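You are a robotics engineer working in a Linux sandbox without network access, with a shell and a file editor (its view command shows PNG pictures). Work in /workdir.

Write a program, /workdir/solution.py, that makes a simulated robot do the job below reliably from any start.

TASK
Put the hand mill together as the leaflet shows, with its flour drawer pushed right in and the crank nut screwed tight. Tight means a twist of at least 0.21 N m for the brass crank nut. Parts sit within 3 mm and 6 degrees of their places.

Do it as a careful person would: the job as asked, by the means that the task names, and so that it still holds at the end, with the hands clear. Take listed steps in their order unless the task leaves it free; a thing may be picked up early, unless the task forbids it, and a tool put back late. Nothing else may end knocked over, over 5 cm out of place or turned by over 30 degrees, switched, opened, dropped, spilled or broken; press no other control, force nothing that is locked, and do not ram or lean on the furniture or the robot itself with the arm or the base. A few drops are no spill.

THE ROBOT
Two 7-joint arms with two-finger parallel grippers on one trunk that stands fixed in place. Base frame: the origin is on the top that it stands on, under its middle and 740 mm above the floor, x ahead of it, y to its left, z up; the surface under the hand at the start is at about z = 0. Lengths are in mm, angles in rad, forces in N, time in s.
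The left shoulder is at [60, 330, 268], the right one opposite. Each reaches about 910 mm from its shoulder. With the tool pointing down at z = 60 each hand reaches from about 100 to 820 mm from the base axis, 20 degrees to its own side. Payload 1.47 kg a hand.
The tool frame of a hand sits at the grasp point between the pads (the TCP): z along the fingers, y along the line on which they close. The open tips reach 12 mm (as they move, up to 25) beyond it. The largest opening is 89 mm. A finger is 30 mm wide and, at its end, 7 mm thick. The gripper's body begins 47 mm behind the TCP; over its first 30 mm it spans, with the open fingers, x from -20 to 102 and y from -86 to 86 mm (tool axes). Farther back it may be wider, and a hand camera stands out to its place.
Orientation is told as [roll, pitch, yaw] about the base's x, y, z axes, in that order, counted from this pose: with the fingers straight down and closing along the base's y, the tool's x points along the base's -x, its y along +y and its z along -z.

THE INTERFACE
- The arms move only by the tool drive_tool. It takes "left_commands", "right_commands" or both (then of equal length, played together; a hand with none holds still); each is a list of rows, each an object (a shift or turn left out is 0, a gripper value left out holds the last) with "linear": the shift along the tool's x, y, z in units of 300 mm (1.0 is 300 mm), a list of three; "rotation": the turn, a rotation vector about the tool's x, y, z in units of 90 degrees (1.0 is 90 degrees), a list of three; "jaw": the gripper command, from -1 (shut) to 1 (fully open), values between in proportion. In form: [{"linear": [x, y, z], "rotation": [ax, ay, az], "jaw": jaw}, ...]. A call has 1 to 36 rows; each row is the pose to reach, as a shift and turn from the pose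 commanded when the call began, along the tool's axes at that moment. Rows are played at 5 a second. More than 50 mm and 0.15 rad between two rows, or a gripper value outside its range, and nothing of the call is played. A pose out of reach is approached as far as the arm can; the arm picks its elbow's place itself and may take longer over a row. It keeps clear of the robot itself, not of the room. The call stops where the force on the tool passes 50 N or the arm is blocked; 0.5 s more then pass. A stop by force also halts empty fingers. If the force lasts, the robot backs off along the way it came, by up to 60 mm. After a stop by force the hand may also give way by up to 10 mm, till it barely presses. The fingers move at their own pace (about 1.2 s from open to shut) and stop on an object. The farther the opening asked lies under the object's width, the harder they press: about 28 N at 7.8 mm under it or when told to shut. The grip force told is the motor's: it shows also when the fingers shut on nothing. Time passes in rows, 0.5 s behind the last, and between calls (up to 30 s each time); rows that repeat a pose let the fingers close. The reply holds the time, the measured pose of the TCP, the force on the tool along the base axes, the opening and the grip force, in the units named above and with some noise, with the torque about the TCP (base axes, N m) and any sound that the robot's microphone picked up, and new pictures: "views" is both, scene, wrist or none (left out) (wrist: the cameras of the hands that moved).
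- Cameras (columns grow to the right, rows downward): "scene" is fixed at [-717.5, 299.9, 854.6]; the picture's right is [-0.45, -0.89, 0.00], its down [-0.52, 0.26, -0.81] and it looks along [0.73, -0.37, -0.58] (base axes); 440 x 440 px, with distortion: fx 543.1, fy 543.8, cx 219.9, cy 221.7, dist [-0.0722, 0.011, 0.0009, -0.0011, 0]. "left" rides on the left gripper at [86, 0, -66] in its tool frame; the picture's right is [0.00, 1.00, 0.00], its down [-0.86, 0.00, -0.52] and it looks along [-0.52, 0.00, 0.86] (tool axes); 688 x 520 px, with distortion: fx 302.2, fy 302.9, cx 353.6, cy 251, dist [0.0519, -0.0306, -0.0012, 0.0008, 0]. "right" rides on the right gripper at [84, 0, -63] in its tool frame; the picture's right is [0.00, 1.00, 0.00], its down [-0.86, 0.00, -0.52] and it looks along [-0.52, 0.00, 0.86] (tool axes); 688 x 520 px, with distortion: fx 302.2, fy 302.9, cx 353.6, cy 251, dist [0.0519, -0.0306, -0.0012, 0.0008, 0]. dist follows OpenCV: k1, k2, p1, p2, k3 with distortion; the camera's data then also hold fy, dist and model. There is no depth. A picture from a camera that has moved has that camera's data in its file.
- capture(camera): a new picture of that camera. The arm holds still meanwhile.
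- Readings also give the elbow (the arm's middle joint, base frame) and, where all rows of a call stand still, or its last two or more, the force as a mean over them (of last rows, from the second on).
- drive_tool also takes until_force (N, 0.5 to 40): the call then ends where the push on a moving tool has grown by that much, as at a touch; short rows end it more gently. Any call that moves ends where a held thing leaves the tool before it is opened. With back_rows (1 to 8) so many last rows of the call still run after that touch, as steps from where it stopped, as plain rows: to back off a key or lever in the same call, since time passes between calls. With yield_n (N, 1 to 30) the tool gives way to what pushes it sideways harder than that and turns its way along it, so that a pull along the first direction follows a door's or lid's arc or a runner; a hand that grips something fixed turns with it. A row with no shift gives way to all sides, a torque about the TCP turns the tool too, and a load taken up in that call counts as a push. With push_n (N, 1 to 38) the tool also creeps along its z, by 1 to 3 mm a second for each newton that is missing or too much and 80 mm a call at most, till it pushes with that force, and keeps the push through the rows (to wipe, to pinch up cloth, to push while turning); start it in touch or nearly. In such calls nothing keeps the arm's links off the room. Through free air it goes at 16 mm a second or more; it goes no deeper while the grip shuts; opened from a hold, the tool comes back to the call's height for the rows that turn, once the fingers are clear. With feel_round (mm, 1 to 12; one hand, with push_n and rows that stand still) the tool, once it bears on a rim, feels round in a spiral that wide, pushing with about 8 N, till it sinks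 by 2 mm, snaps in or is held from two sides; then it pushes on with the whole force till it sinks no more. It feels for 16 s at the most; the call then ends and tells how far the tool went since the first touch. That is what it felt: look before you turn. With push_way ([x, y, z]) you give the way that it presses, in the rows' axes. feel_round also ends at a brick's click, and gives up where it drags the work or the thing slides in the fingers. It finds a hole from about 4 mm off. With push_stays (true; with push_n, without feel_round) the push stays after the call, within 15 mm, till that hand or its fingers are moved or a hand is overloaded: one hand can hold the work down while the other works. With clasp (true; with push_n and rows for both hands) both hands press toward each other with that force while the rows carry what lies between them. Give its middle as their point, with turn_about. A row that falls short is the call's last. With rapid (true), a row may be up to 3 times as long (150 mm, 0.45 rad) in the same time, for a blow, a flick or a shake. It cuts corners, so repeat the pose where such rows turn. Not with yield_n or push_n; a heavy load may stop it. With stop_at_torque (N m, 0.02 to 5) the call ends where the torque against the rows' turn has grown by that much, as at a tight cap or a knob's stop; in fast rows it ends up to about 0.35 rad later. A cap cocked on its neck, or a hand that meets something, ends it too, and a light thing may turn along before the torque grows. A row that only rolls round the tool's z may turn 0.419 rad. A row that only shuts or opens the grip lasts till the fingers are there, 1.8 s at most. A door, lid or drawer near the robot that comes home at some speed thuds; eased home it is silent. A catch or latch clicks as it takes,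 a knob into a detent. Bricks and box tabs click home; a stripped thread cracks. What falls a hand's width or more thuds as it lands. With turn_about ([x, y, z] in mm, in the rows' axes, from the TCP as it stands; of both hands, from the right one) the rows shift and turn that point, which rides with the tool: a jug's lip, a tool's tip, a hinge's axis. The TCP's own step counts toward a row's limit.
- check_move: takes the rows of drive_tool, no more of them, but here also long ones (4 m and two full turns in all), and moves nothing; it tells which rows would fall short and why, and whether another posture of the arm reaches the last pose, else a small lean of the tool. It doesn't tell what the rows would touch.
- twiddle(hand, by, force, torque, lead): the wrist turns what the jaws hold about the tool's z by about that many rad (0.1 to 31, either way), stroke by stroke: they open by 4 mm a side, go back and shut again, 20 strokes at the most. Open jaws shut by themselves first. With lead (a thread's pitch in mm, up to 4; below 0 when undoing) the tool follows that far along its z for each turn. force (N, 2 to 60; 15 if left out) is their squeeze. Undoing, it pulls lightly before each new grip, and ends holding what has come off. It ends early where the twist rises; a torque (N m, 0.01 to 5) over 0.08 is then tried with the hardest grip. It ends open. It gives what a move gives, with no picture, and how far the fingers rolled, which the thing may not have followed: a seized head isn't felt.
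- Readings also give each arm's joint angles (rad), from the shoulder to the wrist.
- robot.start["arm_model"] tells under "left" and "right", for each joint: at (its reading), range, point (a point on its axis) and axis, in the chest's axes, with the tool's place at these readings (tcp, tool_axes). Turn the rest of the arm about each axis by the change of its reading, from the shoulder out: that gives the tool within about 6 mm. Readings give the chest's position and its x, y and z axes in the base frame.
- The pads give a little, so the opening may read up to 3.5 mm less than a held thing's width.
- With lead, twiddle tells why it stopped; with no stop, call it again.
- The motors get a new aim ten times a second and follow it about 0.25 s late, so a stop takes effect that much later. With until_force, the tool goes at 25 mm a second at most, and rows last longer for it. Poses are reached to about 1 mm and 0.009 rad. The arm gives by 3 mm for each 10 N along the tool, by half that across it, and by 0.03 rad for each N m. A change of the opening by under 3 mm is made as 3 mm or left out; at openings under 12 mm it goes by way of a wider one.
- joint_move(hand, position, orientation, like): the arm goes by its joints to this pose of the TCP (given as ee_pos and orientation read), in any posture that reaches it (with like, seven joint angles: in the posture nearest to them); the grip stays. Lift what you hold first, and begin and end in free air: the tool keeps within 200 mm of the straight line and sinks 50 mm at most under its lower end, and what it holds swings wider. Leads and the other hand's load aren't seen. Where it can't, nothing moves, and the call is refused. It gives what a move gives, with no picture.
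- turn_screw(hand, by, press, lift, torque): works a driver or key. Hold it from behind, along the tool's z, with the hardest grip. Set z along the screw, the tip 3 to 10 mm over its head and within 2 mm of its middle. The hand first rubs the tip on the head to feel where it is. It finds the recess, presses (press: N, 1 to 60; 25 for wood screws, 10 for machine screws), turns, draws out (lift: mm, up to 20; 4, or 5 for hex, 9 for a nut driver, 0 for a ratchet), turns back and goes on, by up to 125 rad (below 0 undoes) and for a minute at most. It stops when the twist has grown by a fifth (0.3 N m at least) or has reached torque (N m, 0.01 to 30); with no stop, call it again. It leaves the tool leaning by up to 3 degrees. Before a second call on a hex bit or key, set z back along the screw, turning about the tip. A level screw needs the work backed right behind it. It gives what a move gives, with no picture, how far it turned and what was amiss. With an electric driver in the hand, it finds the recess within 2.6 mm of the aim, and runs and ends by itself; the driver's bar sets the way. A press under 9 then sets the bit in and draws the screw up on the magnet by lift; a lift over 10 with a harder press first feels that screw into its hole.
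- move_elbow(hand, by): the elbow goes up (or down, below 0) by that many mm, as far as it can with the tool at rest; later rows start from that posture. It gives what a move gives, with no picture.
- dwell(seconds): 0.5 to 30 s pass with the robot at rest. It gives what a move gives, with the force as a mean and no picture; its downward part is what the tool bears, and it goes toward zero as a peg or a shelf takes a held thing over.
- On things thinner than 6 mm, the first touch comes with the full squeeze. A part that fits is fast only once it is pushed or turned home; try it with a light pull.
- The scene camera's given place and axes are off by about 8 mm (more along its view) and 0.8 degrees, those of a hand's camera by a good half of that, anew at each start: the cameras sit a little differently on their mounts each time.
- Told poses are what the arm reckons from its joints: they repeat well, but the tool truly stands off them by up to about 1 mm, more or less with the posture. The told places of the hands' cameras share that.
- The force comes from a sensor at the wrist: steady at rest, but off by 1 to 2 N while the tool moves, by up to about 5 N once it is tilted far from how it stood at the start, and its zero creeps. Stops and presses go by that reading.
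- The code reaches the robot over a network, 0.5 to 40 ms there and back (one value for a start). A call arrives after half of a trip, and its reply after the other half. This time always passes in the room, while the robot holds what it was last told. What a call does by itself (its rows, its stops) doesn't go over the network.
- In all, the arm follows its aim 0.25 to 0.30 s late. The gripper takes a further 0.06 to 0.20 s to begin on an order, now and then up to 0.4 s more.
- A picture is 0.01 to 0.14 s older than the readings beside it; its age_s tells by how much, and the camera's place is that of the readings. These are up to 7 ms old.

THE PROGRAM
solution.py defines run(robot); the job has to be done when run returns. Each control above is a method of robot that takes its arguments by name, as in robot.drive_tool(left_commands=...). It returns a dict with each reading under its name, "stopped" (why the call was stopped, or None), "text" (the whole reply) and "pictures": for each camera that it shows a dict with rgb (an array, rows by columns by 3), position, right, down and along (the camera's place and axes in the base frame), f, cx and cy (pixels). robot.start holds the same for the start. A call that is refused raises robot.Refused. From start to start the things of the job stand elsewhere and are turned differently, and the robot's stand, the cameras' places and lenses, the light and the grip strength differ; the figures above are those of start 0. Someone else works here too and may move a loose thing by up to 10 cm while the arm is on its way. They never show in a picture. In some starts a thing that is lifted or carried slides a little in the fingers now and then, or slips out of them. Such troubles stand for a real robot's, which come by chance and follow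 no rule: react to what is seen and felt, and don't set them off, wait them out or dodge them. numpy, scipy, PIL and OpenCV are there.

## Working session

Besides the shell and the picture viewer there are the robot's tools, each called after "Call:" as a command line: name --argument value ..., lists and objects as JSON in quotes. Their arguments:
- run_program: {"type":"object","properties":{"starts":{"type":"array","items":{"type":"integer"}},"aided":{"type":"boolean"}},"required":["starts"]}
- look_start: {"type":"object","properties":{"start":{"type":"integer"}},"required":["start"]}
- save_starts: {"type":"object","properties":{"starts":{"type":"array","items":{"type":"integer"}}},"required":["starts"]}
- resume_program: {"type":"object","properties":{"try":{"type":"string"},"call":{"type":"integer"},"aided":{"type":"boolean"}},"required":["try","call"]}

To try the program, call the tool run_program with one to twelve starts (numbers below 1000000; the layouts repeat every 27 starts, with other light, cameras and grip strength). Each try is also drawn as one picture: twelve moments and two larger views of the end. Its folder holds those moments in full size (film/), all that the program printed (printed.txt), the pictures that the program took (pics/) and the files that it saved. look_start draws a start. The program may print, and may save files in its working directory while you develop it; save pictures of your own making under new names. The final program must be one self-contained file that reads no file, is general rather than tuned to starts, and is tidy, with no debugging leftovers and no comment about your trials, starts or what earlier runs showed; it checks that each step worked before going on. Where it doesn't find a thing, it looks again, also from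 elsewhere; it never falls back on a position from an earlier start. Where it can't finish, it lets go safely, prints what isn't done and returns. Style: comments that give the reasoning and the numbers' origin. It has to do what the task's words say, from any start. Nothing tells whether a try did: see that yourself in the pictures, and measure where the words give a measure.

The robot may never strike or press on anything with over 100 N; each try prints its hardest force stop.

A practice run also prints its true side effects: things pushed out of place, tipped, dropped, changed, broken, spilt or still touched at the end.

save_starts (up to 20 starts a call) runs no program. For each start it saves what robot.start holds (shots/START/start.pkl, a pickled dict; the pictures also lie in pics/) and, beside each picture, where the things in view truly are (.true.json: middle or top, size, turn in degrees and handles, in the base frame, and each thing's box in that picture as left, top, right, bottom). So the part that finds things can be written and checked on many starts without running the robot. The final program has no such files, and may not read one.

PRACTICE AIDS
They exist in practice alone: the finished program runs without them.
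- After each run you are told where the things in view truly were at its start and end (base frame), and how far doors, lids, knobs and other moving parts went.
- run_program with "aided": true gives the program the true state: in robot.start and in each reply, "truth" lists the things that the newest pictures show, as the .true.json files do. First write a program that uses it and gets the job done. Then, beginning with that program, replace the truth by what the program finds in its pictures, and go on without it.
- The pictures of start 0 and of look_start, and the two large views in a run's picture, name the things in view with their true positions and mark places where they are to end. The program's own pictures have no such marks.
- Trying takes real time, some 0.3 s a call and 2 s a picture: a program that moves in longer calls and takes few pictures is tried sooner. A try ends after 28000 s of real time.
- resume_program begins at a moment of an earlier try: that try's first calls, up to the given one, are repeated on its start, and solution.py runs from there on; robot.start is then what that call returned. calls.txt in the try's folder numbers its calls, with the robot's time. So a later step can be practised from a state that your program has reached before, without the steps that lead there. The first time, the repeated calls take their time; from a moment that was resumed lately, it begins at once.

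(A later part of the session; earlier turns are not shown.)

```bash
cd /workdir/dev/src; cat 30_view.py 32_fit.py 34_find.py
```

```text
# ---------------------------------------------------------------------------------------------
# Pictures
# ---------------------------------------------------------------------------------------------
# A colour is told against the table's in the same picture, which takes out light and colour cast,
# as logarithms: brightness, red over green, blue over green. For each material, as measured in
# pictures: its colour in full light, that in shade, and how far its hue may stray from between them.
COLOURS = {TABLE: ((0.35, 0.08, 0.02), (-0.7, -0.03, -0.03), 0.07),
           OAK: ((0.55, 0.48, -0.24), (-0.7, 0.66, -0.5), 0.07),
           SAND: ((0.5, 0.44, -0.15), (-0.5, 0.5, -0.22), 0.06),
           WALNUT: ((0.0, 0.6, -0.14), (-1.1, 0.88, -0.52), 0.08),
           STONE: ((0.3, 0.41, 0.0), (-0.3, 0.4, -0.02), 0.06),
           IRON: ((-0.4, 0.39, 0.03), (-1.4, 0.36, 0.0), 0.08),
           BRASS: ((0.55, 0.44, -0.45), (-0.1, 0.6, -0.87), 0.13),
           BLUE: ((-0.4, 0.15, 0.38), (-1.0, -0.3, 0.58), 0.2),
           PAPER: ((0.8, 0.4, 0.02), (0.1, 0.42, -0.02), 0.07),
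           STEEL: ((0.7, 0.4, 0.01), (-0.3, 0.3, 0.0), 0.07)}


def told_pose(picture):
    axes = np.array([picture["right"], picture["down"], picture["along"]]).T
    return pose_of(picture["position"], Rotation.from_matrix(axes).as_matrix())


class View:
    """One picture, with its camera and with the robot's own parts that stand in it."""

    def __init__(self, picture, tool, mount, robot_spheres):
        """mount: the camera's error (shift, rotation vector), shared by all its pictures."""
        self.smooth = cv2.GaussianBlur(np.asarray(picture["rgb"], np.float32), (0, 0), 0.7)
        self.tool = tool
        self.told = told_pose(picture)
        self.mount = mount
        self.focal = np.array([picture["f"], picture.get("fy", picture["f"])])
        self.middle = np.array([picture["cx"], picture["cy"]])
        self.distortion = picture.get("dist", np.zeros(5))
        self.robot_spheres = robot_spheres
        self.draw_robot()
        red, green, blue = cv2.split(self.smooth)
        # The table is the only large thing in the room that is blue-green.
        self.table = ((green > 1.15 * red + 3) & (blue > red + 2) & (green > 0.9 * blue)
                      & (green > 25))
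        self.likenesses = {}

    def likeness(self, material):
        """For each pixel, from 0 to 255, how much it looks like a material."""
        if material not in self.likenesses:
            table = np.median(self.smooth[self.table], axis=0) if self.table.any() else 100
            red, green, blue = cv2.split(np.log((self.smooth + 8) / np.float32(table + 8)))
            lit, shaded, stray = COLOURS[material]
            scale = np.float32([3.5, 1, 1]) * np.float32(stray)
            colour = (cv2.merge([(red + green + blue) / 3, red - green, blue - green]) - np.float32(lit)) / scale
            way = np.float32(np.subtract(shaded, lit)) / scale
            off = colour - (colour @ way / (way @ way)).clip(0, 1)[..., None] * way
            self.likenesses[material] = np.uint8(255 / (1 + (off ** 2).sum(-1) ** 2))
        return self.likenesses[material]

    @property
    def pose(self):
        return self.told @ small_move(self.mount)

    def pixels_of(self, local):
        """Pixels of points in the camera's axes; far off the picture for those out of sight."""
        depth = np.maximum(local[..., 2], 1e-3)
        x, y = local[..., 0] / depth, local[..., 1] / depth
        r2 = x * x + y * y
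        k1, k2, p1, p2, k3 = self.distortion
        gain = 1 + r2 * (k1 + r2 * (k2 + r2 * k3))
        bent = np.stack([x * gain + 2 * p1 * x * y + p2 * (r2 + 2 * x * x),
                         y * gain + p1 * (r2 + 2 * y * y) + 2 * p2 * x * y], -1)
        # Beyond the picture's corners (r2 = 2.1) the lens's polynomial folds back.
        return np.where(r2[..., None] < 2.3, bent * self.focal + self.middle, -1000.0)

    def project(self, points):
        return self.pixels_of(carried(inverse(self.pose), points))

    @staticmethod
    def sample(image, pixels, border=cv2.BORDER_CONSTANT):
        grid = pixels.reshape(len(pixels), -1, 2).astype(np.float32)
        values = cv2.remap(image, grid, None, cv2.INTER_LINEAR, borderMode=border)
        return values.reshape(pixels.shape[:-1] + image.shape[2:])

    def draw_robot(self):
        """For each pixel, how far the robot's own parts let the camera see."""
        self.sight = np.full(self.smooth.shape[:2], 1e4, np.float32)
        centres, radii = self.robot_spheres
        local = carried(inverse(self.pose), centres)
        distance = np.linalg.norm(local, axis=1)
        angles = np.linspace(0, 2 * np.pi, 14, endpoint=False)[:, None]
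        for k in np.argsort(-distance):
            radius = radii[k] + 2.5
            if local[k, 2] > 10 and distance[k] > radius + 25:
                u = np.cross(local[k], [0.01, 1, 0])
                v = np.cross(local[k], u)
                rim = np.cos(angles) * u / np.linalg.norm(u) + np.sin(angles) * v / np.linalg.norm(v)
                rim = local[k] + rim * radius / np.sqrt(1 - (radius / distance[k]) ** 2)
                pixels = rim[:, :2] / np.maximum(rim[:, 2:], 5) * self.focal + self.middle
                cv2.fillConvexPoly(self.sight, cv2.convexHull(pixels.round().astype(np.int32)),
                                   float(distance[k] - radius))
        cv2.rectangle(self.sight, (0, 0), (self.smooth.shape[1] - 1, self.smooth.shape[0] - 1), 0, 7)

    def shows(self, points, pixels):
        """Which points lie in the picture and not behind the robot."""
        nearest = self.sample(self.sight, np.round(pixels))
        return nearest > np.linalg.norm(points - self.pose[:3, 3], axis=-1)


def grid_points(xs, ys, z):
    return np.stack(np.broadcast_arrays(xs[:, None], ys, float(z)), -1)


def seen_table(views):
    """Points (x, y) at which the pictures show bare table."""
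    xs, ys = np.arange(-300, 1300, 6.0), np.arange(-1200, 1200, 6.0)
    points = grid_points(xs, ys, 0)
    table = np.zeros(points.shape[:2], np.uint8)
    for view in views:
        # At a flat angle a small error of the camera moves a point far.
        eye = view.pose[:3, 3]
        steep = np.linalg.norm(points - eye, axis=-1) < 2.2 * eye[2]
        table |= steep & (view.sample(np.float32(view.table), view.project(points)) > 0.9)
    table = cv2.morphologyEx(table, cv2.MORPH_OPEN, np.ones((7, 7), np.uint8))
    # Gaps that things and arms leave are bridged; stray green in the room is left out.
    _, patches = cv2.connectedComponents(cv2.dilate(table, np.ones((13, 13), np.uint8)))
    main = np.bincount(patches[table > 0], minlength=1).argmax()
    return points[(table > 0) & (patches == main), :2]


# ---------------------------------------------------------------------------------------------
# Measuring: fitting the things' edges to pictures
# ---------------------------------------------------------------------------------------------

def play_of(deviations, about=np.eye(4)):
    """How far a fit may move a thing: the inverse covariance of small moves in the thing's axes.

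    deviations: of the shift and the rotation vector, counted at the pose about.
    """
    turn = about[:3, :3].T
    change = np.kron(np.eye(2), turn)
    change[:3, 3:] = turn @ np.cross(about[:3, 3], np.eye(3))
    return change.T @ np.diag(np.array(deviations, float) ** -2) @ change


STANDING = [50, 50, 0.8, 0.002, 0.002, 0.05]  # in z, the told poses are true to about 1 mm
LYING = [50, 50, 0.8, 0.02, 0.02, 0.05]
PERCHED = [3, 3, 3, 0.05, 0.05, 0.05]  # for a part that rests on the mill, but is not home
RIGID = play_of([0.2, 0.2, 0.2, 0.002, 0.002, 0.002])
NO_TURN = np.diag([0, 0, 0, 0, 0, 1e8])  # a round thing's turn cannot be seen
MOUNT = play_of([5, 5, 10, 0.01, 0.01, 0.01])  # the task's figures for the hands' cameras


class Sighting:
    """One thing in one picture: which of its edges should show, and where they do."""

    def __init__(self, view, thing, others=()):
        """others: further solids that may stand in the line of sight."""
        self.view, self.thing = view, thing
        pose, eye = self.pose, view.pose[:3, 3]
        edges = thing.edges_from(carried(inverse(pose), eye))
        points = carried(pose, edges[:, :3])
        to_eye = (eye - points) / np.linalg.norm(eye - points, axis=1, keepdims=True)
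        facing = (edges[:, 3:6] @ pose[:3, :3].T * to_eye).sum(1)
        side = edges[:, 9]
        use = (side == ANY) | (side * facing > 0.03)
        use &= view.shows(points, view.project(points))
        if use.any():
            use[use] = ~Solids(placed(pose, thing.solids) + list(others)).hide(points[use], eye)
        self.edges = edges[use]

    @property
    def pose(self):
        return self.view.tool @ self.thing.in_hand if self.thing.held else self.thing.pose

    def expected(self, pose):
        """The marks' pixels, and unit vectors across the edges there, for one pose or many."""
        places, out, along = np.split(self.edges[:, :9], 3, axis=1)
        pixels, ahead, outside = (self.view.project(carried(pose, points))
                                  for points in (places, places + 0.2 * along, places + 0.2 * out))
        across = (ahead - pixels)[..., ::-1] * [1, -1]
        across *= np.sign((across * (outside - pixels)).sum(-1, keepdims=True))
        return pixels, across / np.maximum(np.linalg.norm(across, axis=-1, keepdims=True), 1e-9)

    def contrast(self, pixels, across, offsets):
        """The change of colour per pixel across the edges, at offsets from the marks."""
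        across = across[..., None, :]
        places = pixels[..., None, :] + offsets[:, None] * across
        slope = self.view.sample(self.view.smooth, places + 0.5 * across, cv2.BORDER_REPLICATE)
        slope -= self.view.sample(self.view.smooth, places - 0.5 * across, cv2.BORDER_REPLICATE)
        right_way = self.edges[:, 10, None] * slope.sum(-1) >= 0
        return np.sqrt((slope ** 2).mean(-1)) * right_way

    def strength(self, poses):
        """For each pose, how many marks the picture would clearly show."""
        contrast = self.contrast(*self.expected(poses), np.array([-1.0, 0.0, 1.0]))
        return np.tanh(contrast.max(-1) / 14).sum(-1)

    def find(self, reach):
        """Looks for each mark up to reach pixels to either side of where it should be."""
        pixels, self.across = self.expected(self.pose)
        offsets = np.arange(-reach - 0.5, reach + 0.6, 0.5)
        contrast = self.contrast(pixels, self.across, offsets)
        left, middle, right = contrast[:, :-2], contrast[:, 1:-1], contrast[:, 2:]
        peaks = middle * ((middle > left) & (middle >= right))
        best = np.arange(len(peaks)), (peaks * np.exp(-(offsets[1:-1] / reach) ** 2)).argmax(1)
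        between_samples = 0.25 * (left - right)[best] / np.minimum((left + right - 2 * middle)[best], -1e-6)
        self.found = pixels + (offsets[1:-1][best[1]] + between_samples.clip(-0.25, 0.25))[:, None] * self.across
        # The grain alone makes slopes of about 1.5 levels a pixel.
        self.weight = np.clip((peaks[best] - 2) / 6, 0, 1)

    def misses(self):
        """In pixels, and their slopes for small moves of the thing and of the camera."""
        to_camera = inverse(self.view.pose) @ self.pose
        own = self.edges[:, :3]
        local = carried(to_camera, own)
        pixels = self.view.pixels_of(local + np.r_[np.zeros((1, 3)), 0.01 * np.eye(3)][:, None])
        misses = ((pixels - self.found) * self.across).sum(-1)
        slope = (misses[1:] - misses[0]).T / 0.01
        own_slope = slope @ to_camera[:3, :3]
        return misses[0], np.c_[own_slope, np.cross(own, own_slope), -slope, -np.cross(local, slope)]

    def agreeing(self):
        """How many marks lie where the pose puts them."""
        return ((np.abs(self.misses()[0]) < 1) & (self.weight > 0.1)).sum()


def fit(sightings, play, reaches=(5, 3, 2), calibrate=False):
    """Moves the things (and, to calibrate, the cameras) till their edges match the pictures, and
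    tells the share of the marks that then agree.

    play: for each thing, how far it may move. Gauss-Newton steps, in which marks that lie far off
    count less and less as the reach of the search shrinks.
    """
    sightings = [sighting for sighting in sightings if len(sighting.edges)]
    if not sightings:
        return 0.0
    things = list(dict.fromkeys(sighting.thing for sighting in sightings))
    mounts = {id(sighting.view.mount): sighting.view.mount for sighting in sightings}
    columns_of = dict(zip(things + list(mounts), np.arange(6 * len(things) + 6 * len(mounts)).reshape(-1, 6)))
    stiffness = block_diag(*[play[thing] + NO_TURN * (thing.symmetry == 0) for thing in things],
                           *[MOUNT if calibrate else 1e8 * RIGID] * len(mounts))
    moved = np.r_[np.zeros(6 * len(things)), np.concatenate(list(mounts.values())) * calibrate]
    for reach in reaches:
        for sighting in sightings:
            sighting.find(reach)
        for scale in (reach / 2, reach / 3, reach / 4):
            normal, pull = stiffness.copy(), stiffness @ moved
            for sighting in sightings:
                misses, slopes = sighting.misses()
                # Neighbouring marks share their errors, so one counts as if it were 1 px off.
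                weight = sighting.weight / (1 + (misses / scale) ** 2) ** 2
                columns = np.r_[columns_of[sighting.thing], columns_of[id(sighting.view.mount)]]
                normal[np.ix_(columns, columns)] += slopes.T * weight @ slopes
                pull[columns] += slopes.T * weight @ misses
            step = -np.linalg.solve(normal, pull)
            moved += step
            for key, mount in mounts.items():
                mount += step[columns_of[key]] * calibrate
            for thing in things:
                thing.move(small_move(step[columns_of[thing]]))
    return (sum(sighting.agreeing() for sighting in sightings)
            / sum(len(sighting.edges) for sighting in sightings))


# ---------------------------------------------------------------------------------------------
# Finding: where the pictures show a thing's colours
# ---------------------------------------------------------------------------------------------

def spread_out(items, count):
    return items[np.random.default_rng(0).permutation(len(items))[:count]]


class Chart:
    """A piece of the table, in layers: how well the pictures agree on a material at each place."""

    def __init__(self, views, low, high, cell):
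        self.views, self.cell = views, cell
        self.xs, self.ys = (np.arange(a, b, cell) for a, b in zip(low, high))
        self.traces, self.layers = {}, {}

    def trace(self, z):
        """For each picture: the cells of a layer that it shows, their pixels and their weight.
        Near, steep views count most."""
        if z not in self.traces:
            points, self.traces[z] = grid_points(self.xs, self.ys, z), []
            for view in self.views:
                pixels, to_eye = view.project(points), view.pose[:3, 3] - points
                weight = view.shows(points, pixels) * (400 * to_eye[..., 2] / (to_eye ** 2).sum(-1)).clip(0, 2) ** 2
                cells = np.flatnonzero(weight > 0.01)
                columns, rows = np.int32(pixels.reshape(-1, 2)[cells].round().T)
                self.traces[z].append((np.int32(cells), rows * view.sight.shape[1] + columns,
                                       np.float16(weight.flat[cells])))
        return self.traces[z]

    def layer(self, material, z):
        z = 1.5 * self.cell * round(z / (1.5 * self.cell))
        if (material, z) not in self.layers:
            total, weights = np.zeros((2, len(self.xs) * len(self.ys)), np.float32)
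            for view, (cells, pixels, weight) in zip(self.views, self.trace(z)):
                shown = view.likeness(material).ravel()[pixels] / np.float32(255)
                if material == TABLE:
                    # A place through which one picture sees the table is empty; the others may be blocked.
                    total[cells] = np.maximum(total[cells], shown * (weight > 0.03))
                else:
                    total[cells] += shown * weight
                    weights[cells] += weight
            self.layers[material, z] = (total if material == TABLE else total / (0.05 + weights)).reshape(len(self.xs), -1)
        return self.layers[material, z]

    @staticmethod
    def mean_at(layers, cells):
        """For each place, the mean of the layers at so many cells from it."""
        total = np.zeros_like(layers[0])
        rows, columns = total.shape
        for layer, (i, j) in zip(layers, cells):
            total[max(-i, 0):max(rows - i, 0), max(-j, 0):max(columns - j, 0)] += \
                layer[max(i, 0):max(rows + i, 0), max(j, 0):max(columns + j, 0)]
        return total / len(layers)

    def match(self, points, materials):
        """For each place, from 0 to 1: are the grains' top faces there, with bare table round them?"""
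        order = np.argsort(-points[:, 2])
        cells, top = np.unique(np.round(points[order, :2] / self.cell).astype(int), axis=0, return_index=True)
        heights, materials = points[order[top], 2], materials[order[top]]
        score = weights = 0
        for material in np.unique(materials):
            # A small piece of another material tells which way a thing is turned, so it counts extra.
            own = np.flatnonzero(materials == material)
            some, weight = spread_out(own, 60), len(own) ** 0.7
            score += weight * self.mean_at([self.layer(material, z) for z in heights[some]], cells[some])
            weights += weight
        corner = cells.min(0) - 5
        free = np.ones(cells.max(0) - corner + 6, np.uint8)
        free[tuple((cells - corner).T)] = 0
        filled = cv2.fillConvexPoly(np.ones_like(free), cv2.convexHull((cells - corner)[:, ::-1]), 0)
        gap = cv2.distanceTransform(free, cv2.DIST_L2, 3)
        halo = spread_out(np.argwhere((gap > 1.5) & (gap < 3.5) & (filled > 0)) + corner, 50)
        bare = self.mean_at([self.layer(TABLE, 0)] * len(halo), halo)
        some = spread_out(points, 80)
        empty = self.mean_at([self.layer(TABLE, z) for z in some[:, 2]], np.round(some[:, :2] / self.cell).astype(int))
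        return (0.1 + score / weights) * (0.2 + bare) * (1 - empty) ** 3

    def guesses(self, thing, yaws, allowed, count):
        """(score, pose) for where the thing may stand on the table, turned by one of the yaws.
        allowed: a test of places for its middle."""
        points, materials = thing.grains(0.6 * self.cell)
        middle = (points.min(0) + points.max(0)) / 2
        frames = [upright(yaw=yaw) @ upright(*-middle[:2]) for yaw in yaws]
        scores = np.array([self.match(carried(frame, points), materials) for frame in frames])
        places = grid_points(self.xs, self.ys, 0)
        scores *= allowed(places)
        found = []
        for _ in range(count):
            turn, i, j = np.unravel_index(scores.argmax(), scores.shape)
            found.append((scores[turn, i, j], pose_of(places[i, j]) @ frames[turn]))
            # The next guess has to lie elsewhere, or be turned another way.
            alike = np.abs(wrap(yaws - yaws[turn])) < 0.6
            near = np.linalg.norm(places - places[i, j], axis=-1) < 6 * self.cell
            scores[alike[:, None, None] & near] = 0
        return found
```

```bash
cd /workdir/dev/src; cat 36_hunt.py 57_right.py 55_plan.py
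```

```text
# ---------------------------------------------------------------------------------------------
# Finding a part that has fallen, and may lie any way up
# ---------------------------------------------------------------------------------------------

def hull_mask(shape, pixels):
    mask = np.zeros(shape, np.uint8)
    return cv2.fillConvexPoly(mask, cv2.convexHull(np.int32(pixels)), 1) if len(pixels) else mask


def evidence_of(thing, view, known):
    """For each pixel, the logarithm of the odds that it shows the thing rather than the table or
    one of the known things: from -3.3 to 3.3. What lies beyond the table tells nothing."""
    def likeness(each):
        materials = {material for material, _ in each.pieces} - {HOLE}
        return np.max([view.likeness(material) for material in materials], axis=0) / np.float32(255)

    shape, background = view.table.shape, view.likeness(TABLE) / np.float32(255)
    table = hull_mask(shape, np.argwhere(cv2.erode(np.uint8(view.table), np.ones((7, 7))).T))
    for other in known:
        outlines = (view.project(outline_points([solid], 24)) for solid in placed(other.pose, other.solids))
        covered = np.max([hull_mask(shape, pixels[pixels[:, 0] > -1000]) for pixels in outlines], axis=0)
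        if covered.any():
            background = np.maximum(background, cv2.dilate(covered, np.ones((5, 5))) * (0.04 + likeness(other)))
            table |= covered
    return table * np.log((0.04 + likeness(thing)) / (0.04 + background))


def is_flat(poses):
    return np.abs(poses[:, 2, 2]) > 1 - 1e-9


class Cutout:
    """The evidence round a place, as a camera that looks straight at the place would see it."""

    def __init__(self, view, evidence, centre, reach, cell):
        eye = view.pose[:3, 3]
        camera = pose_of(eye, Rotation.align_vectors([centre - eye], [[0, 0, 1]])[0].as_matrix())
        distance, self.half = np.linalg.norm(centre - eye), int(reach / cell)
        self.to_camera, self.focal = inverse(camera), np.float32(distance / cell)
        offsets = cell * np.arange(-self.half, self.half + 1)
        plane = carried(camera, grid_points(offsets, offsets, distance))
        pixels = view.project(plane)
        self.evidence = view.sample(evidence, pixels) * view.shows(plane, pixels)

    def covered(self, poses, points):
        """For each pose, the sum of the evidence in the cells that the points cover."""
        x, y, z = np.moveaxis(np.float32(self.to_camera @ poses)[:, :3] @ points, 1, 0)
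        rows, columns = (np.int32(each * self.focal / z + self.half + 0.5).clip(0, 2 * self.half) for each in (x, y))
        cells = np.zeros((len(poses), self.evidence.size), np.float32)
        np.put_along_axis(cells, rows * len(self.evidence) + columns, 1, axis=1)
        return cells @ self.evidence.ravel()


class Hunt:
    """Finds the poses in which a thing's outlines cover most of the evidence for it."""

    def __init__(self, thing, views, known):
        self.thing, self.views, self.random = thing, views, np.random.default_rng(0)
        self.evidence = [evidence_of(thing, view, known) for view in views]
        # About 1500 grains stand for the thing; they cover about 200 cells of a cutout.
        self.spacing = 2 * (len(thing.grains(2)[0]) / 1500) ** (1 / 3)
        grains = thing.grains(self.spacing)[0]
        self.grains = np.float32(np.c_[grains, np.ones(len(grains))].T)
        self.solids = [solid for other in known for solid in placed(other.pose, other.solids)]
        self.solids.append(block(-2000, 2000, -2000, 2000, -200, 0))
        self.cutouts = self.supports = None

    def places(self):
        """Up to three places, on or near a support, at which the pictures agree on evidence."""
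        x, y, _ = np.mean([view.pose[:3, 3] for view in self.views], axis=0)
        offsets, radius = np.arange(-480, 481, 6.0), self.thing.radius
        points = np.array([grid_points(x + offsets, y + offsets, z) for z in np.arange(8, 290, 12)])
        total, weights = np.zeros((2,) + points.shape[:-1], np.float32)
        for view, evidence in zip(self.views, self.evidence):
            for layer, sums, count in zip(points, total, weights):
                pixels = view.project(layer)
                shown = view.shows(layer, pixels)
                sums += view.sample(evidence, pixels) * shown
                count += shown
        agreed = (total / np.maximum(weights, 2)).clip(0) ** 2
        # The pictures are taken from over the likeliest place.
        likely = 1 / (1 + (offsets[:, None] ** 2 + offsets ** 2) / 400 ** 2)
        scores = np.array([likely * cv2.GaussianBlur(layer, (0, 0), radius / 18) for layer in agreed]).ravel()
        order = np.argsort(-scores)[:20000]
        points, scores = points.reshape(-1, 3)[order], scores[order]
        gaps = Solids(self.solids).distance(points).min(1)
        scores *= (0 < gaps) & (gaps < 0.7 * radius)
        places, least = [], max(0.25, 0.2 * scores.max())
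        while len(places) < 3 and scores.max() > least:
            places.append(points[scores.argmax()])
            scores *= np.linalg.norm(points - places[-1], axis=1) > 1.3 * radius
        return places

    def scores(self, poses):
        """Up to 0.8 for a perfect outline. A part neither floats nor reaches into anything, and
        most parts come to rest flat on their top or foot."""
        batches = np.array_split(poses, 1 + len(poses) // 200)
        covered = np.concatenate([sum(cutout.covered(batch, self.grains) for cutout in self.cutouts) for batch in batches])
        gaps = self.supports.distance(carried(poses, outline_points(self.thing.solids))).min((1, 2))
        return covered / (700 * len(self.cutouts)) - 0.01 * np.abs(gaps) + 0.06 * is_flat(poses)

    def shaken(self, poses, by):
        """Shifted and turned at random, by about this share of the thing's size; flat poses stay flat."""
        shifts, turns = self.random.normal(0, by, (2, len(poses), 3)) * (self.random.random((2, len(poses), 1)) < 0.7)
        turns[is_flat(poses), :2] = 0
        moved = poses.copy()
        moved[:, :3, :3] = Rotation.from_rotvec(1.5 * turns).as_matrix() @ poses[:, :3, :3]
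        moved[:, :3, 3] += shifts * self.thing.radius + (poses - moved)[:, :3, :3] @ self.thing.middle
        return moved

    def poses_near(self, place):
        """Many poses are tried at random; ever fewer of them, turned different ways, are improved."""
        thing, reach = self.thing, 1.5 * self.thing.radius + 15
        self.cutouts = [Cutout(view, evidence, place, reach, 1.25 * self.spacing)
                        for view, evidence in zip(self.views, self.evidence)]
        self.supports = Solids(self.solids[-1:] + [solid for solid in self.solids if Solids([solid]).distance(place) < reach])
        turns = list(Rotation.random(1500 if thing.symmetry == 1 else 300, self.random).as_matrix())
        turns += [turn @ flip for turn in rot_z(np.arange(0, 6.2, 0.2)) for flip in (np.eye(3), DOWN[:3, :3])]
        poses = np.array([pose_of(place - turn @ thing.middle, turn) for turn in turns])
        scores = self.scores(poses)
        for count, tries, steps in ((100, 8, (0.2, 0.2, 0.15, 0.1)), (24, 12, (0.15, 0.1, 0.1, 0.06, 0.06, 0.04)),
                                    (8, 20, (0.05, 0.04, 0.03, 0.02, 0.02, 0.01))):
            order = np.argsort(-scores)
            axes = poses[order, :3, (0 if thing.symmetry == 1 else 2):3].reshape(len(order), -1)
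            axes = np.c_[axes, is_flat(poses[order])]
            kept = order[~np.tril(cdist(axes, axes) < 1.2 / count ** 0.5, -1).any(1)][:count]
            poses, scores = poses[kept], scores[kept]
            for step in steps:
                tried = self.shaken(np.repeat(poses, tries, 0), step)
                results = self.scores(tried).reshape(-1, tries)
                better = results.max(1) > scores
                poses[better] = tried.reshape(-1, tries, 4, 4)[better, results[better].argmax(1)]
                scores = np.maximum(scores, results.max(1))
        return poses[scores > max(scores.max() - 0.2, 0.05)]


# ---------------------------------------------------------------------------------------------
# A part that has fallen over: one hand takes it as it lies, the other takes it over from its top
# ---------------------------------------------------------------------------------------------
X, Y, Z = range(3)
# Where a part can be held: its width there, a point midway between the pads, and the axis along
# which they close. On a round part the same holds all round.
PINCHES = {
    "drawer": [(56, (0, y, 15), X) for y in (17, 55)] + [(78, (x, 31, 15), Y) for x in (22, -22)]
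              + [(30, (x, y, 15), Z) for x, y in ((26, 55), (-26, 55), (0, 68))],
    "bed stone": [(58, (0, 0, 12), Y), (24, (20, 0, 12), Z)],
    "runner stone": [(58, (0, 0, 12), Y), (24, (23, 0, 12), Z)],
    "casing": [(84, (0, 0, 33), Y), (66, (37, 0, 33), Z)],
    "cover": [(62, (0, 0, 3.5), Y), (84, (0, 0, 11), Y), (8, (37, 0, 11), Z)],
    "hopper": [(36, (0, 0, 7), Y)],
    "shaft": [(14.2, (0, 0, 70), Y)],
    "crank": [(16, (35, 0, 2.5), Y), (5, (35, 0, 2.5), Z), (35, (-55, 0, 7.5), Y), (15, (-55, 0, 7.5), Z),
              (25, (0, 0, 6), Y), (12, (0, 0, 6), Z), (22, (70, 0, 28), X), (22, (70, 0, 28), Y)],
    "nut": [(17.4, (0, 0, 2), Y), (29.5, (0, 0, 7.5), Y)]}


def swept_hand(grasp, shut, opening):
    """Centres and radii of the spheres of a hand as it holds, and as it comes or goes, open."""
    spheres = np.concatenate([hand_spheres(shut)] + [hand_spheres(opening) - [0, 0, back, 0] for back in (0, 20, 40, 60)])
    return carried(grasp, spheres[:, :3]), spheres[:, 3] + 3 * (spheres[:, 3] > 10)


def gaps_between(one, other):
    return cdist(one[0], other[0]) - one[1][:, None] - other[1]


def can_stand_up(thing, grip, grasp):
    """Whether the hand itself can put the part down upright. The shaft cannot stand."""
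    centres, radii = swept_hand(grasp, grip.width, grip.release)
    return thing.name != "shaft" and grasp[2, 2] < -np.cos(0.85) and (centres[:, 2] - radii).min() > 0.5


class Righting:
    def __init__(self, planner, thing, grips):
        """grips: for each arm, those with which it may take over, best first."""
        self.planner, self.room, self.thing = planner, planner.room, thing
        self.takes = {arm: [(0.4 * rank + 3 * abs(lean), grip, grip.tool(turn, lean),
                             swept_hand(grip.tool(turn, lean), grip.width, grip.opening))
                            for rank, grip in enumerate(grips[arm]) for turn, lean in product(grip.turns, (0, 0.2, -0.2))
                            if abs(lean) <= grip.lean and grip.leaves_clear(thing, lean, turn)] for arm in grips}

    def takes_from(self, giver, pinch, give):
        """(cost, grip, grasp) for which the second hand keeps off the first. Pads square a part
        one way only, so they should cross: the first pair then tells what the second cannot."""
        giving = swept_hand(give, pinch.width, pinch.release)
        return ((cost + 5 * abs(give[:3, 1] @ grasp[:3, 1]), grip, grasp)
                for cost, grip, grasp, taking in self.takes[self.room.other(giver)] if gaps_between(giving, taking).min() > 3.5)

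    def pinches(self):
        """(cost, grip, grasps) for each side from which a hand may come down on a pinch. The
        grasps begin with the one that has the pinch best inside the pads."""
        thing, found = self.thing, []
        level = np.arctan2(thing.pose[2, 1], thing.pose[2, 0])
        spins = [np.eye(4)] if thing.symmetry == 1 else upright(yaw=level) @ equal_turns(TURNS)
        offsets = sorted(product((0, 7, -7, 12, -12), (12, 8, 5, 2)), key=lambda offset: abs(offset[0]) - offset[1])
        for width, point, axis in PINCHES[thing.name]:
            grip = Grip(width, min(width + 20, OPEN), 0, 0)
            for spin, angle, flip in product(spins, np.arange(24) * np.pi / 12, (0, np.pi)):
                frame = spin @ pose_of(point, np.roll(np.eye(3), axis - Y, 0) @ rot_y(angle) @ rot_z(flip))
                _, roll, down = (thing.pose @ frame)[2, :3]
                if down < -0.5 and abs(roll) < 0.45:
                    lever = np.linalg.norm(frame[:3, 3] - thing.middle)
                    found.append((1.5 * tilt_of(thing.pose @ frame) + 2 * abs(roll) + lever / 50, grip,
                                  [frame @ upright(side, 0, depth - finger_reach(width)) for side, depth in offsets]))
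        return sorted(found, key=first)

    def fits(self, arm, grip, grasp):
        """Whether the hand keeps off the table and the rest of the part, and the part can then be stood up."""
        centres, radii = swept_hand(grasp, grip.width + 4, grip.opening)
        return ((Solids(self.thing.solids).distance(centres) - radii[:, None]).min() > 0.8
                and (carried(self.thing.pose, centres)[:, 2] - radii).min() > 1.5
                and (can_stand_up(self.thing, grip, grasp) or any(self.takes_from(arm, grip, grasp))))

    def plan(self):
        """For taking the part as it lies, or None."""
        thing, plans = self.thing, []
        for (cost, grip, grasps), arm in product(self.pinches(), self.room.arms):
            if len(plans) > 10:
                break
            rank, grasp = next(((k, each) for k, each in enumerate(grasps) if self.fits(arm, grip, each)), (0, None))
            clearance = self.planner.clearance(arm, grip.opening, skip=[thing.name])
            pick = grasp is not None and clearance.best_posture(pick_way(thing, grasp))
            if pick:
                total = cost + 0.05 * rank + pick[0] + 2 * self.planner.failures(thing.pose @ grasp)
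                plans.append(Plan(total, arm, grip, grasp, pick[1]))
        return min(plans, key=first, default=None)

    def meeting_places(self, giver):
        """(cost, the part's pose, grip, grasp) for random meetings before the chest that both arms reach."""
        give, taker, found = inverse(self.thing.in_hand), self.room.other(giver), []
        takes = sorted(self.takes_from(giver, giver.hold, give), key=first)[:8]
        for turn in Rotation.random(2500, giver.random).as_matrix() if takes else []:
            cost, grip, take = takes[giver.random.integers(len(takes))]
            pose = pose_of(giver.random.uniform([200, -220, 160], [540, 220, 480]), turn)
            tools = pose @ give, pose @ take
            # No hand points up much, and the arms do not cross.
            if max(tool[2, 2] for tool in tools) < 0.4 and (tools[0] - tools[1])[1, 2] * giver.shoulder[1] < 0:
                cost += sum(arm.strain(arm.postures(tool @ upright(z=-30))).min(initial=np.inf)
                            for arm, tool in zip((giver, taker), tools))
                # Should the part fall, then best from low down.
                found.append((cost + pose[2, 3] / 300, pose, grip, take))
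        return sorted(found, key=first)[:80]

    def meetings(self, giver):
        """(the giver's posture, the other arm's plan) for handing the held part over, best first."""
        thing, taker, give = self.thing, self.room.other(giver), inverse(self.thing.in_hand)
        loaded = self.planner.clearance(giver, giver.hold.release, load=placed(thing.in_hand, thing.solids))
        for cost, pose, grip, take in self.meeting_places(giver):
            giving = loaded.best_posture(way_along(pose @ give)[::-1])
            taking = giving and self.planner.clearance(taker, grip.opening, skip=[thing.name]).best_posture(way_along(pose @ take))
            if taking:
                gaps = gaps_between(giver.spheres(giving[1], hand_spheres(giver.opening)),
                                    taker.spheres(taker.posture_near(taking[1], pose @ take), hand_spheres(grip.opening)))
                if min(gaps[:len(LINKS)].min(), gaps[:, :len(LINKS)].min()) > 45:
                    yield giving[1], Plan(cost, taker, grip, take, taking[1])


# ---------------------------------------------------------------------------------------------
# Choosing the hand and the grasp
# ---------------------------------------------------------------------------------------------
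TURNS = 16  # how many ways round a round part the hand may take it
EASY = 3.5  # a plan that costs less keeps both postures well off the joints' ends
FINGER_HALF_WIDTH = 15.0
SIDES, ENDS = (4, 12), (0, 8)  # turns that close the fingers along a part's x, and along its y


class Grip:
    """A way to hold a part."""

    def __init__(self, width, opening, tips, lean, at=(0, 0), turns=range(TURNS), frame=np.eye(4)):
        """width: what the fingers close on; opening: theirs as they come; tips: their height over
        the part's foot; lean: the most that the hand may lean; turns: in 16ths of a circle; frame:
        that in which all this counts, in the part's axes."""
        self.width, self.opening, self.tips = width, opening, tips
        self.lean, self.at, self.turns, self.frame = lean, at, turns, frame
        self.release = min(opening, width + 9)

    def tool(self, turn, lean):
        """The tool's pose in the part's axes. Leaning keeps the tips' lower corner at its height."""
        tips = upright(*self.at, self.tips + FINGER_HALF_WIDTH * abs(np.sin(lean)), 2 * np.pi * turn / TURNS)
        return self.frame @ tips @ DOWN @ pose_of(turn=rot_y(lean)) @ upright(z=-finger_reach(self.width))

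    def leaves_clear(self, thing, lean, turn):
        """Whether the hand keeps off all of the part but what the fingers are meant to hold."""
        spheres, solids = hand_spheres(self.width), Solids(thing.solids)
        straight, leaning = (solids.distance(carried(self.tool(turn, each), spheres[:, :3])) - spheres[:, 3:]
                             for each in (0, lean))
        finger = spheres[:, 3] < 15
        beside = straight[finger].min(0) > 2.5
        return leaning[~finger].min() > 4 and leaning[finger][:, beside].min(initial=9) > 2.5


Plan = namedtuple("Plan", "cost arm grip grasp posture")


def equal_turns(count):
    return [upright(yaw=2 * np.pi * k / count) for k in range(count)]


def way_down(spot):
    return [raised(spot, 45), spot]


def way_along(tool):
    return [tool @ upright(z=-75), tool]


def pick_way(thing, grasp):
    """The tool's poses from where it looks at a part down to where it holds it."""
    tool = thing.pose @ grasp
    return way_along(tool) if thing.fallen else [raised(tool, max(110 - tool[2, 3], 60)), tool]


def joint_distance(a, b):
    return np.linalg.norm((a - b) * SWEEP) / 600


class Planner:
    def __init__(self, room):
        self.room = room
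        self.failed = []  # tool poses of grasps that came to nothing

    def failures(self, tool):
        return sum(is_near(tool, failed, 15, 0.5) for failed in self.failed)

    def clearance(self, arm, opening, **options):
        """For an arm that works while the other one waits."""
        return Clearance(arm, opening, other_q=self.room.other(arm).home, **options)

    def to_place(self, arm, thing, grip, grasp, way):
        """(cost, posture) for taking a held part along a way, or None."""
        clearance = self.clearance(arm, grip.release, load=placed(inverse(grasp), thing.solids),
                                   skip=[thing.name], load_skip=["base", "crank", "holder"][:2 + (thing.name == "shaft")])
        return clearance.best_posture([pose @ grasp for pose in way])

    def carry(self, thing, grips, way, turns, suits=None):
        """The arm and grasp that suit both a part's place and the way it is to go, or None.

        grips: best first. turns: those of the part that are equally good there. suits: a further
        test of the arm and its posture there. The hand leans only as far as it has to.
        """
        best = None
        for lean in np.arange(0, 1.1, 0.2):
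            for arm, grip, signed in product(self.room.arms, grips, {lean, -lean}):
                if lean < grip.lean + 0.01:
                    plans = [plan._replace(cost=plan.cost + 0.3 * grips.index(grip))
                             for plan in self.with_grip(arm, thing, grip, signed, way, turns, suits)]
                    best = min(plans + [best] * bool(best), default=None, key=first)
            if best and best.cost < EASY:
                break
        return best

    def with_grip(self, arm, thing, grip, lean, way, turns, suits):
        clearance = self.clearance(arm, grip.opening, skip=[thing.name])
        plans, places = [], {}
        for turn in grip.turns:
            grasp = grip.tool(turn, lean)
            pick = grip.leaves_clear(thing, lean, turn) and clearance.best_posture(pick_way(thing, grasp))
            failures = self.failures(thing.pose @ grasp)
            for k, turned in enumerate(turns if pick else []):
                # With an upright round part, only the hand's own turn matters.
                key = (turn, k) if thing.symmetry == 1 else (turn + k * TURNS // len(turns)) % TURNS
                if key not in places:
                    place = self.to_place(arm, thing, grip, grasp, [pose @ turned for pose in way])
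                    places[key] = place if place and (not suits or suits(arm, place[1])) else None
                if places[key]:
                    cost = pick[0] + places[key][0] + 0.5 * joint_distance(pick[1], places[key][1])
                    plans.append(Plan(cost + 1.5 * abs(lean) + 2 * failures, arm, grip, grasp, pick[1]))
        return plans

    def free_spots(self, thing, keep_off=()):
        """Poses at which a part could stand, with room for the fingers round it: first those that
        are near it and lie well for both arms. keep_off: points to stay 170 mm away from."""
        places = grid_points(np.arange(140, 660, 30.0), np.arange(-560, 561, 30.0), 0).reshape(-1, 3)
        radius = np.linalg.norm(outline_points(thing.solids)[:, :2], axis=1).max()
        gap = Solids(MAST + self.room.standing_solids([thing])).distance(places + [0, 0, 8]).min(1) - radius
        edges = self.room.table_edges
        free = (gap > 22) & ((places[:, :2] @ edges[:, :2].T + edges[:, 2]).max(1) < -radius - 30)
        for point in keep_off:
            free &= np.linalg.norm(places[:, :2] - point[:2], axis=1) > 170
        reach = np.array([np.linalg.norm(places[:, :2] - arm.shoulder[:2], axis=1) for arm in self.room.arms])
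        free &= reach.min(0) > 200
        cost = (np.maximum(np.abs(reach - 420) - 130, 0).sum(0) + 2 * np.maximum(50 - gap, 0)
                + 0.3 * np.linalg.norm(places - self.room.place_of(thing), axis=1))
        spots = []
        for place in places[free][np.argsort(cost[free])]:
            if all(np.linalg.norm(place - spot) > 70 for spot in spots):
                spots.append(place)
        yaws = np.arange(4) * np.pi / 2 + 0.4 if thing.symmetry == 1 else [0.0]
        return [upright(*spot, yaw) for spot in spots[:8] for yaw in yaws]

    def crank_stop(self, helper, axis, other_q):
        """(cost, posture, way, bearing) for a hand to lay its shut fingers into the path of the crank's
        knob, or None. It comes from the side, under the other hand, which turns above the nut."""
        clearance = Clearance(helper, 0, skip=["crank", "nut"], other_q=other_q)
        x, y = helper.shoulder[:2] - axis[:2, 3]
        best = None
        for bearing in np.arctan2(y, x) + np.radians([0, 30, -30, 60, -60, 90, -90]):
            for dip in (0.0, 0.3):
                for roll in (np.pi, np.pi / 2, -np.pi / 2, 0):
                    # The knob passes from 59 to 81 mm out and up to 46 mm over the crank's foot,
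                    # the counterweight up to 13 mm.
                    tips = axis @ upright(yaw=bearing) @ pose_of((56, 0, 33), rot_y(-np.pi / 2 - dip) @ rot_z(roll))
                    way = [tips @ upright(z=-finger_reach(0) - back) for back in (60, 0)]
                    plan = clearance.best_posture(way)
                    if plan and (best is None or plan[0] < best[0]):
                        best = (*plan, way, bearing)
            if best and best[0] < EASY / 2:
                break
        return best
```

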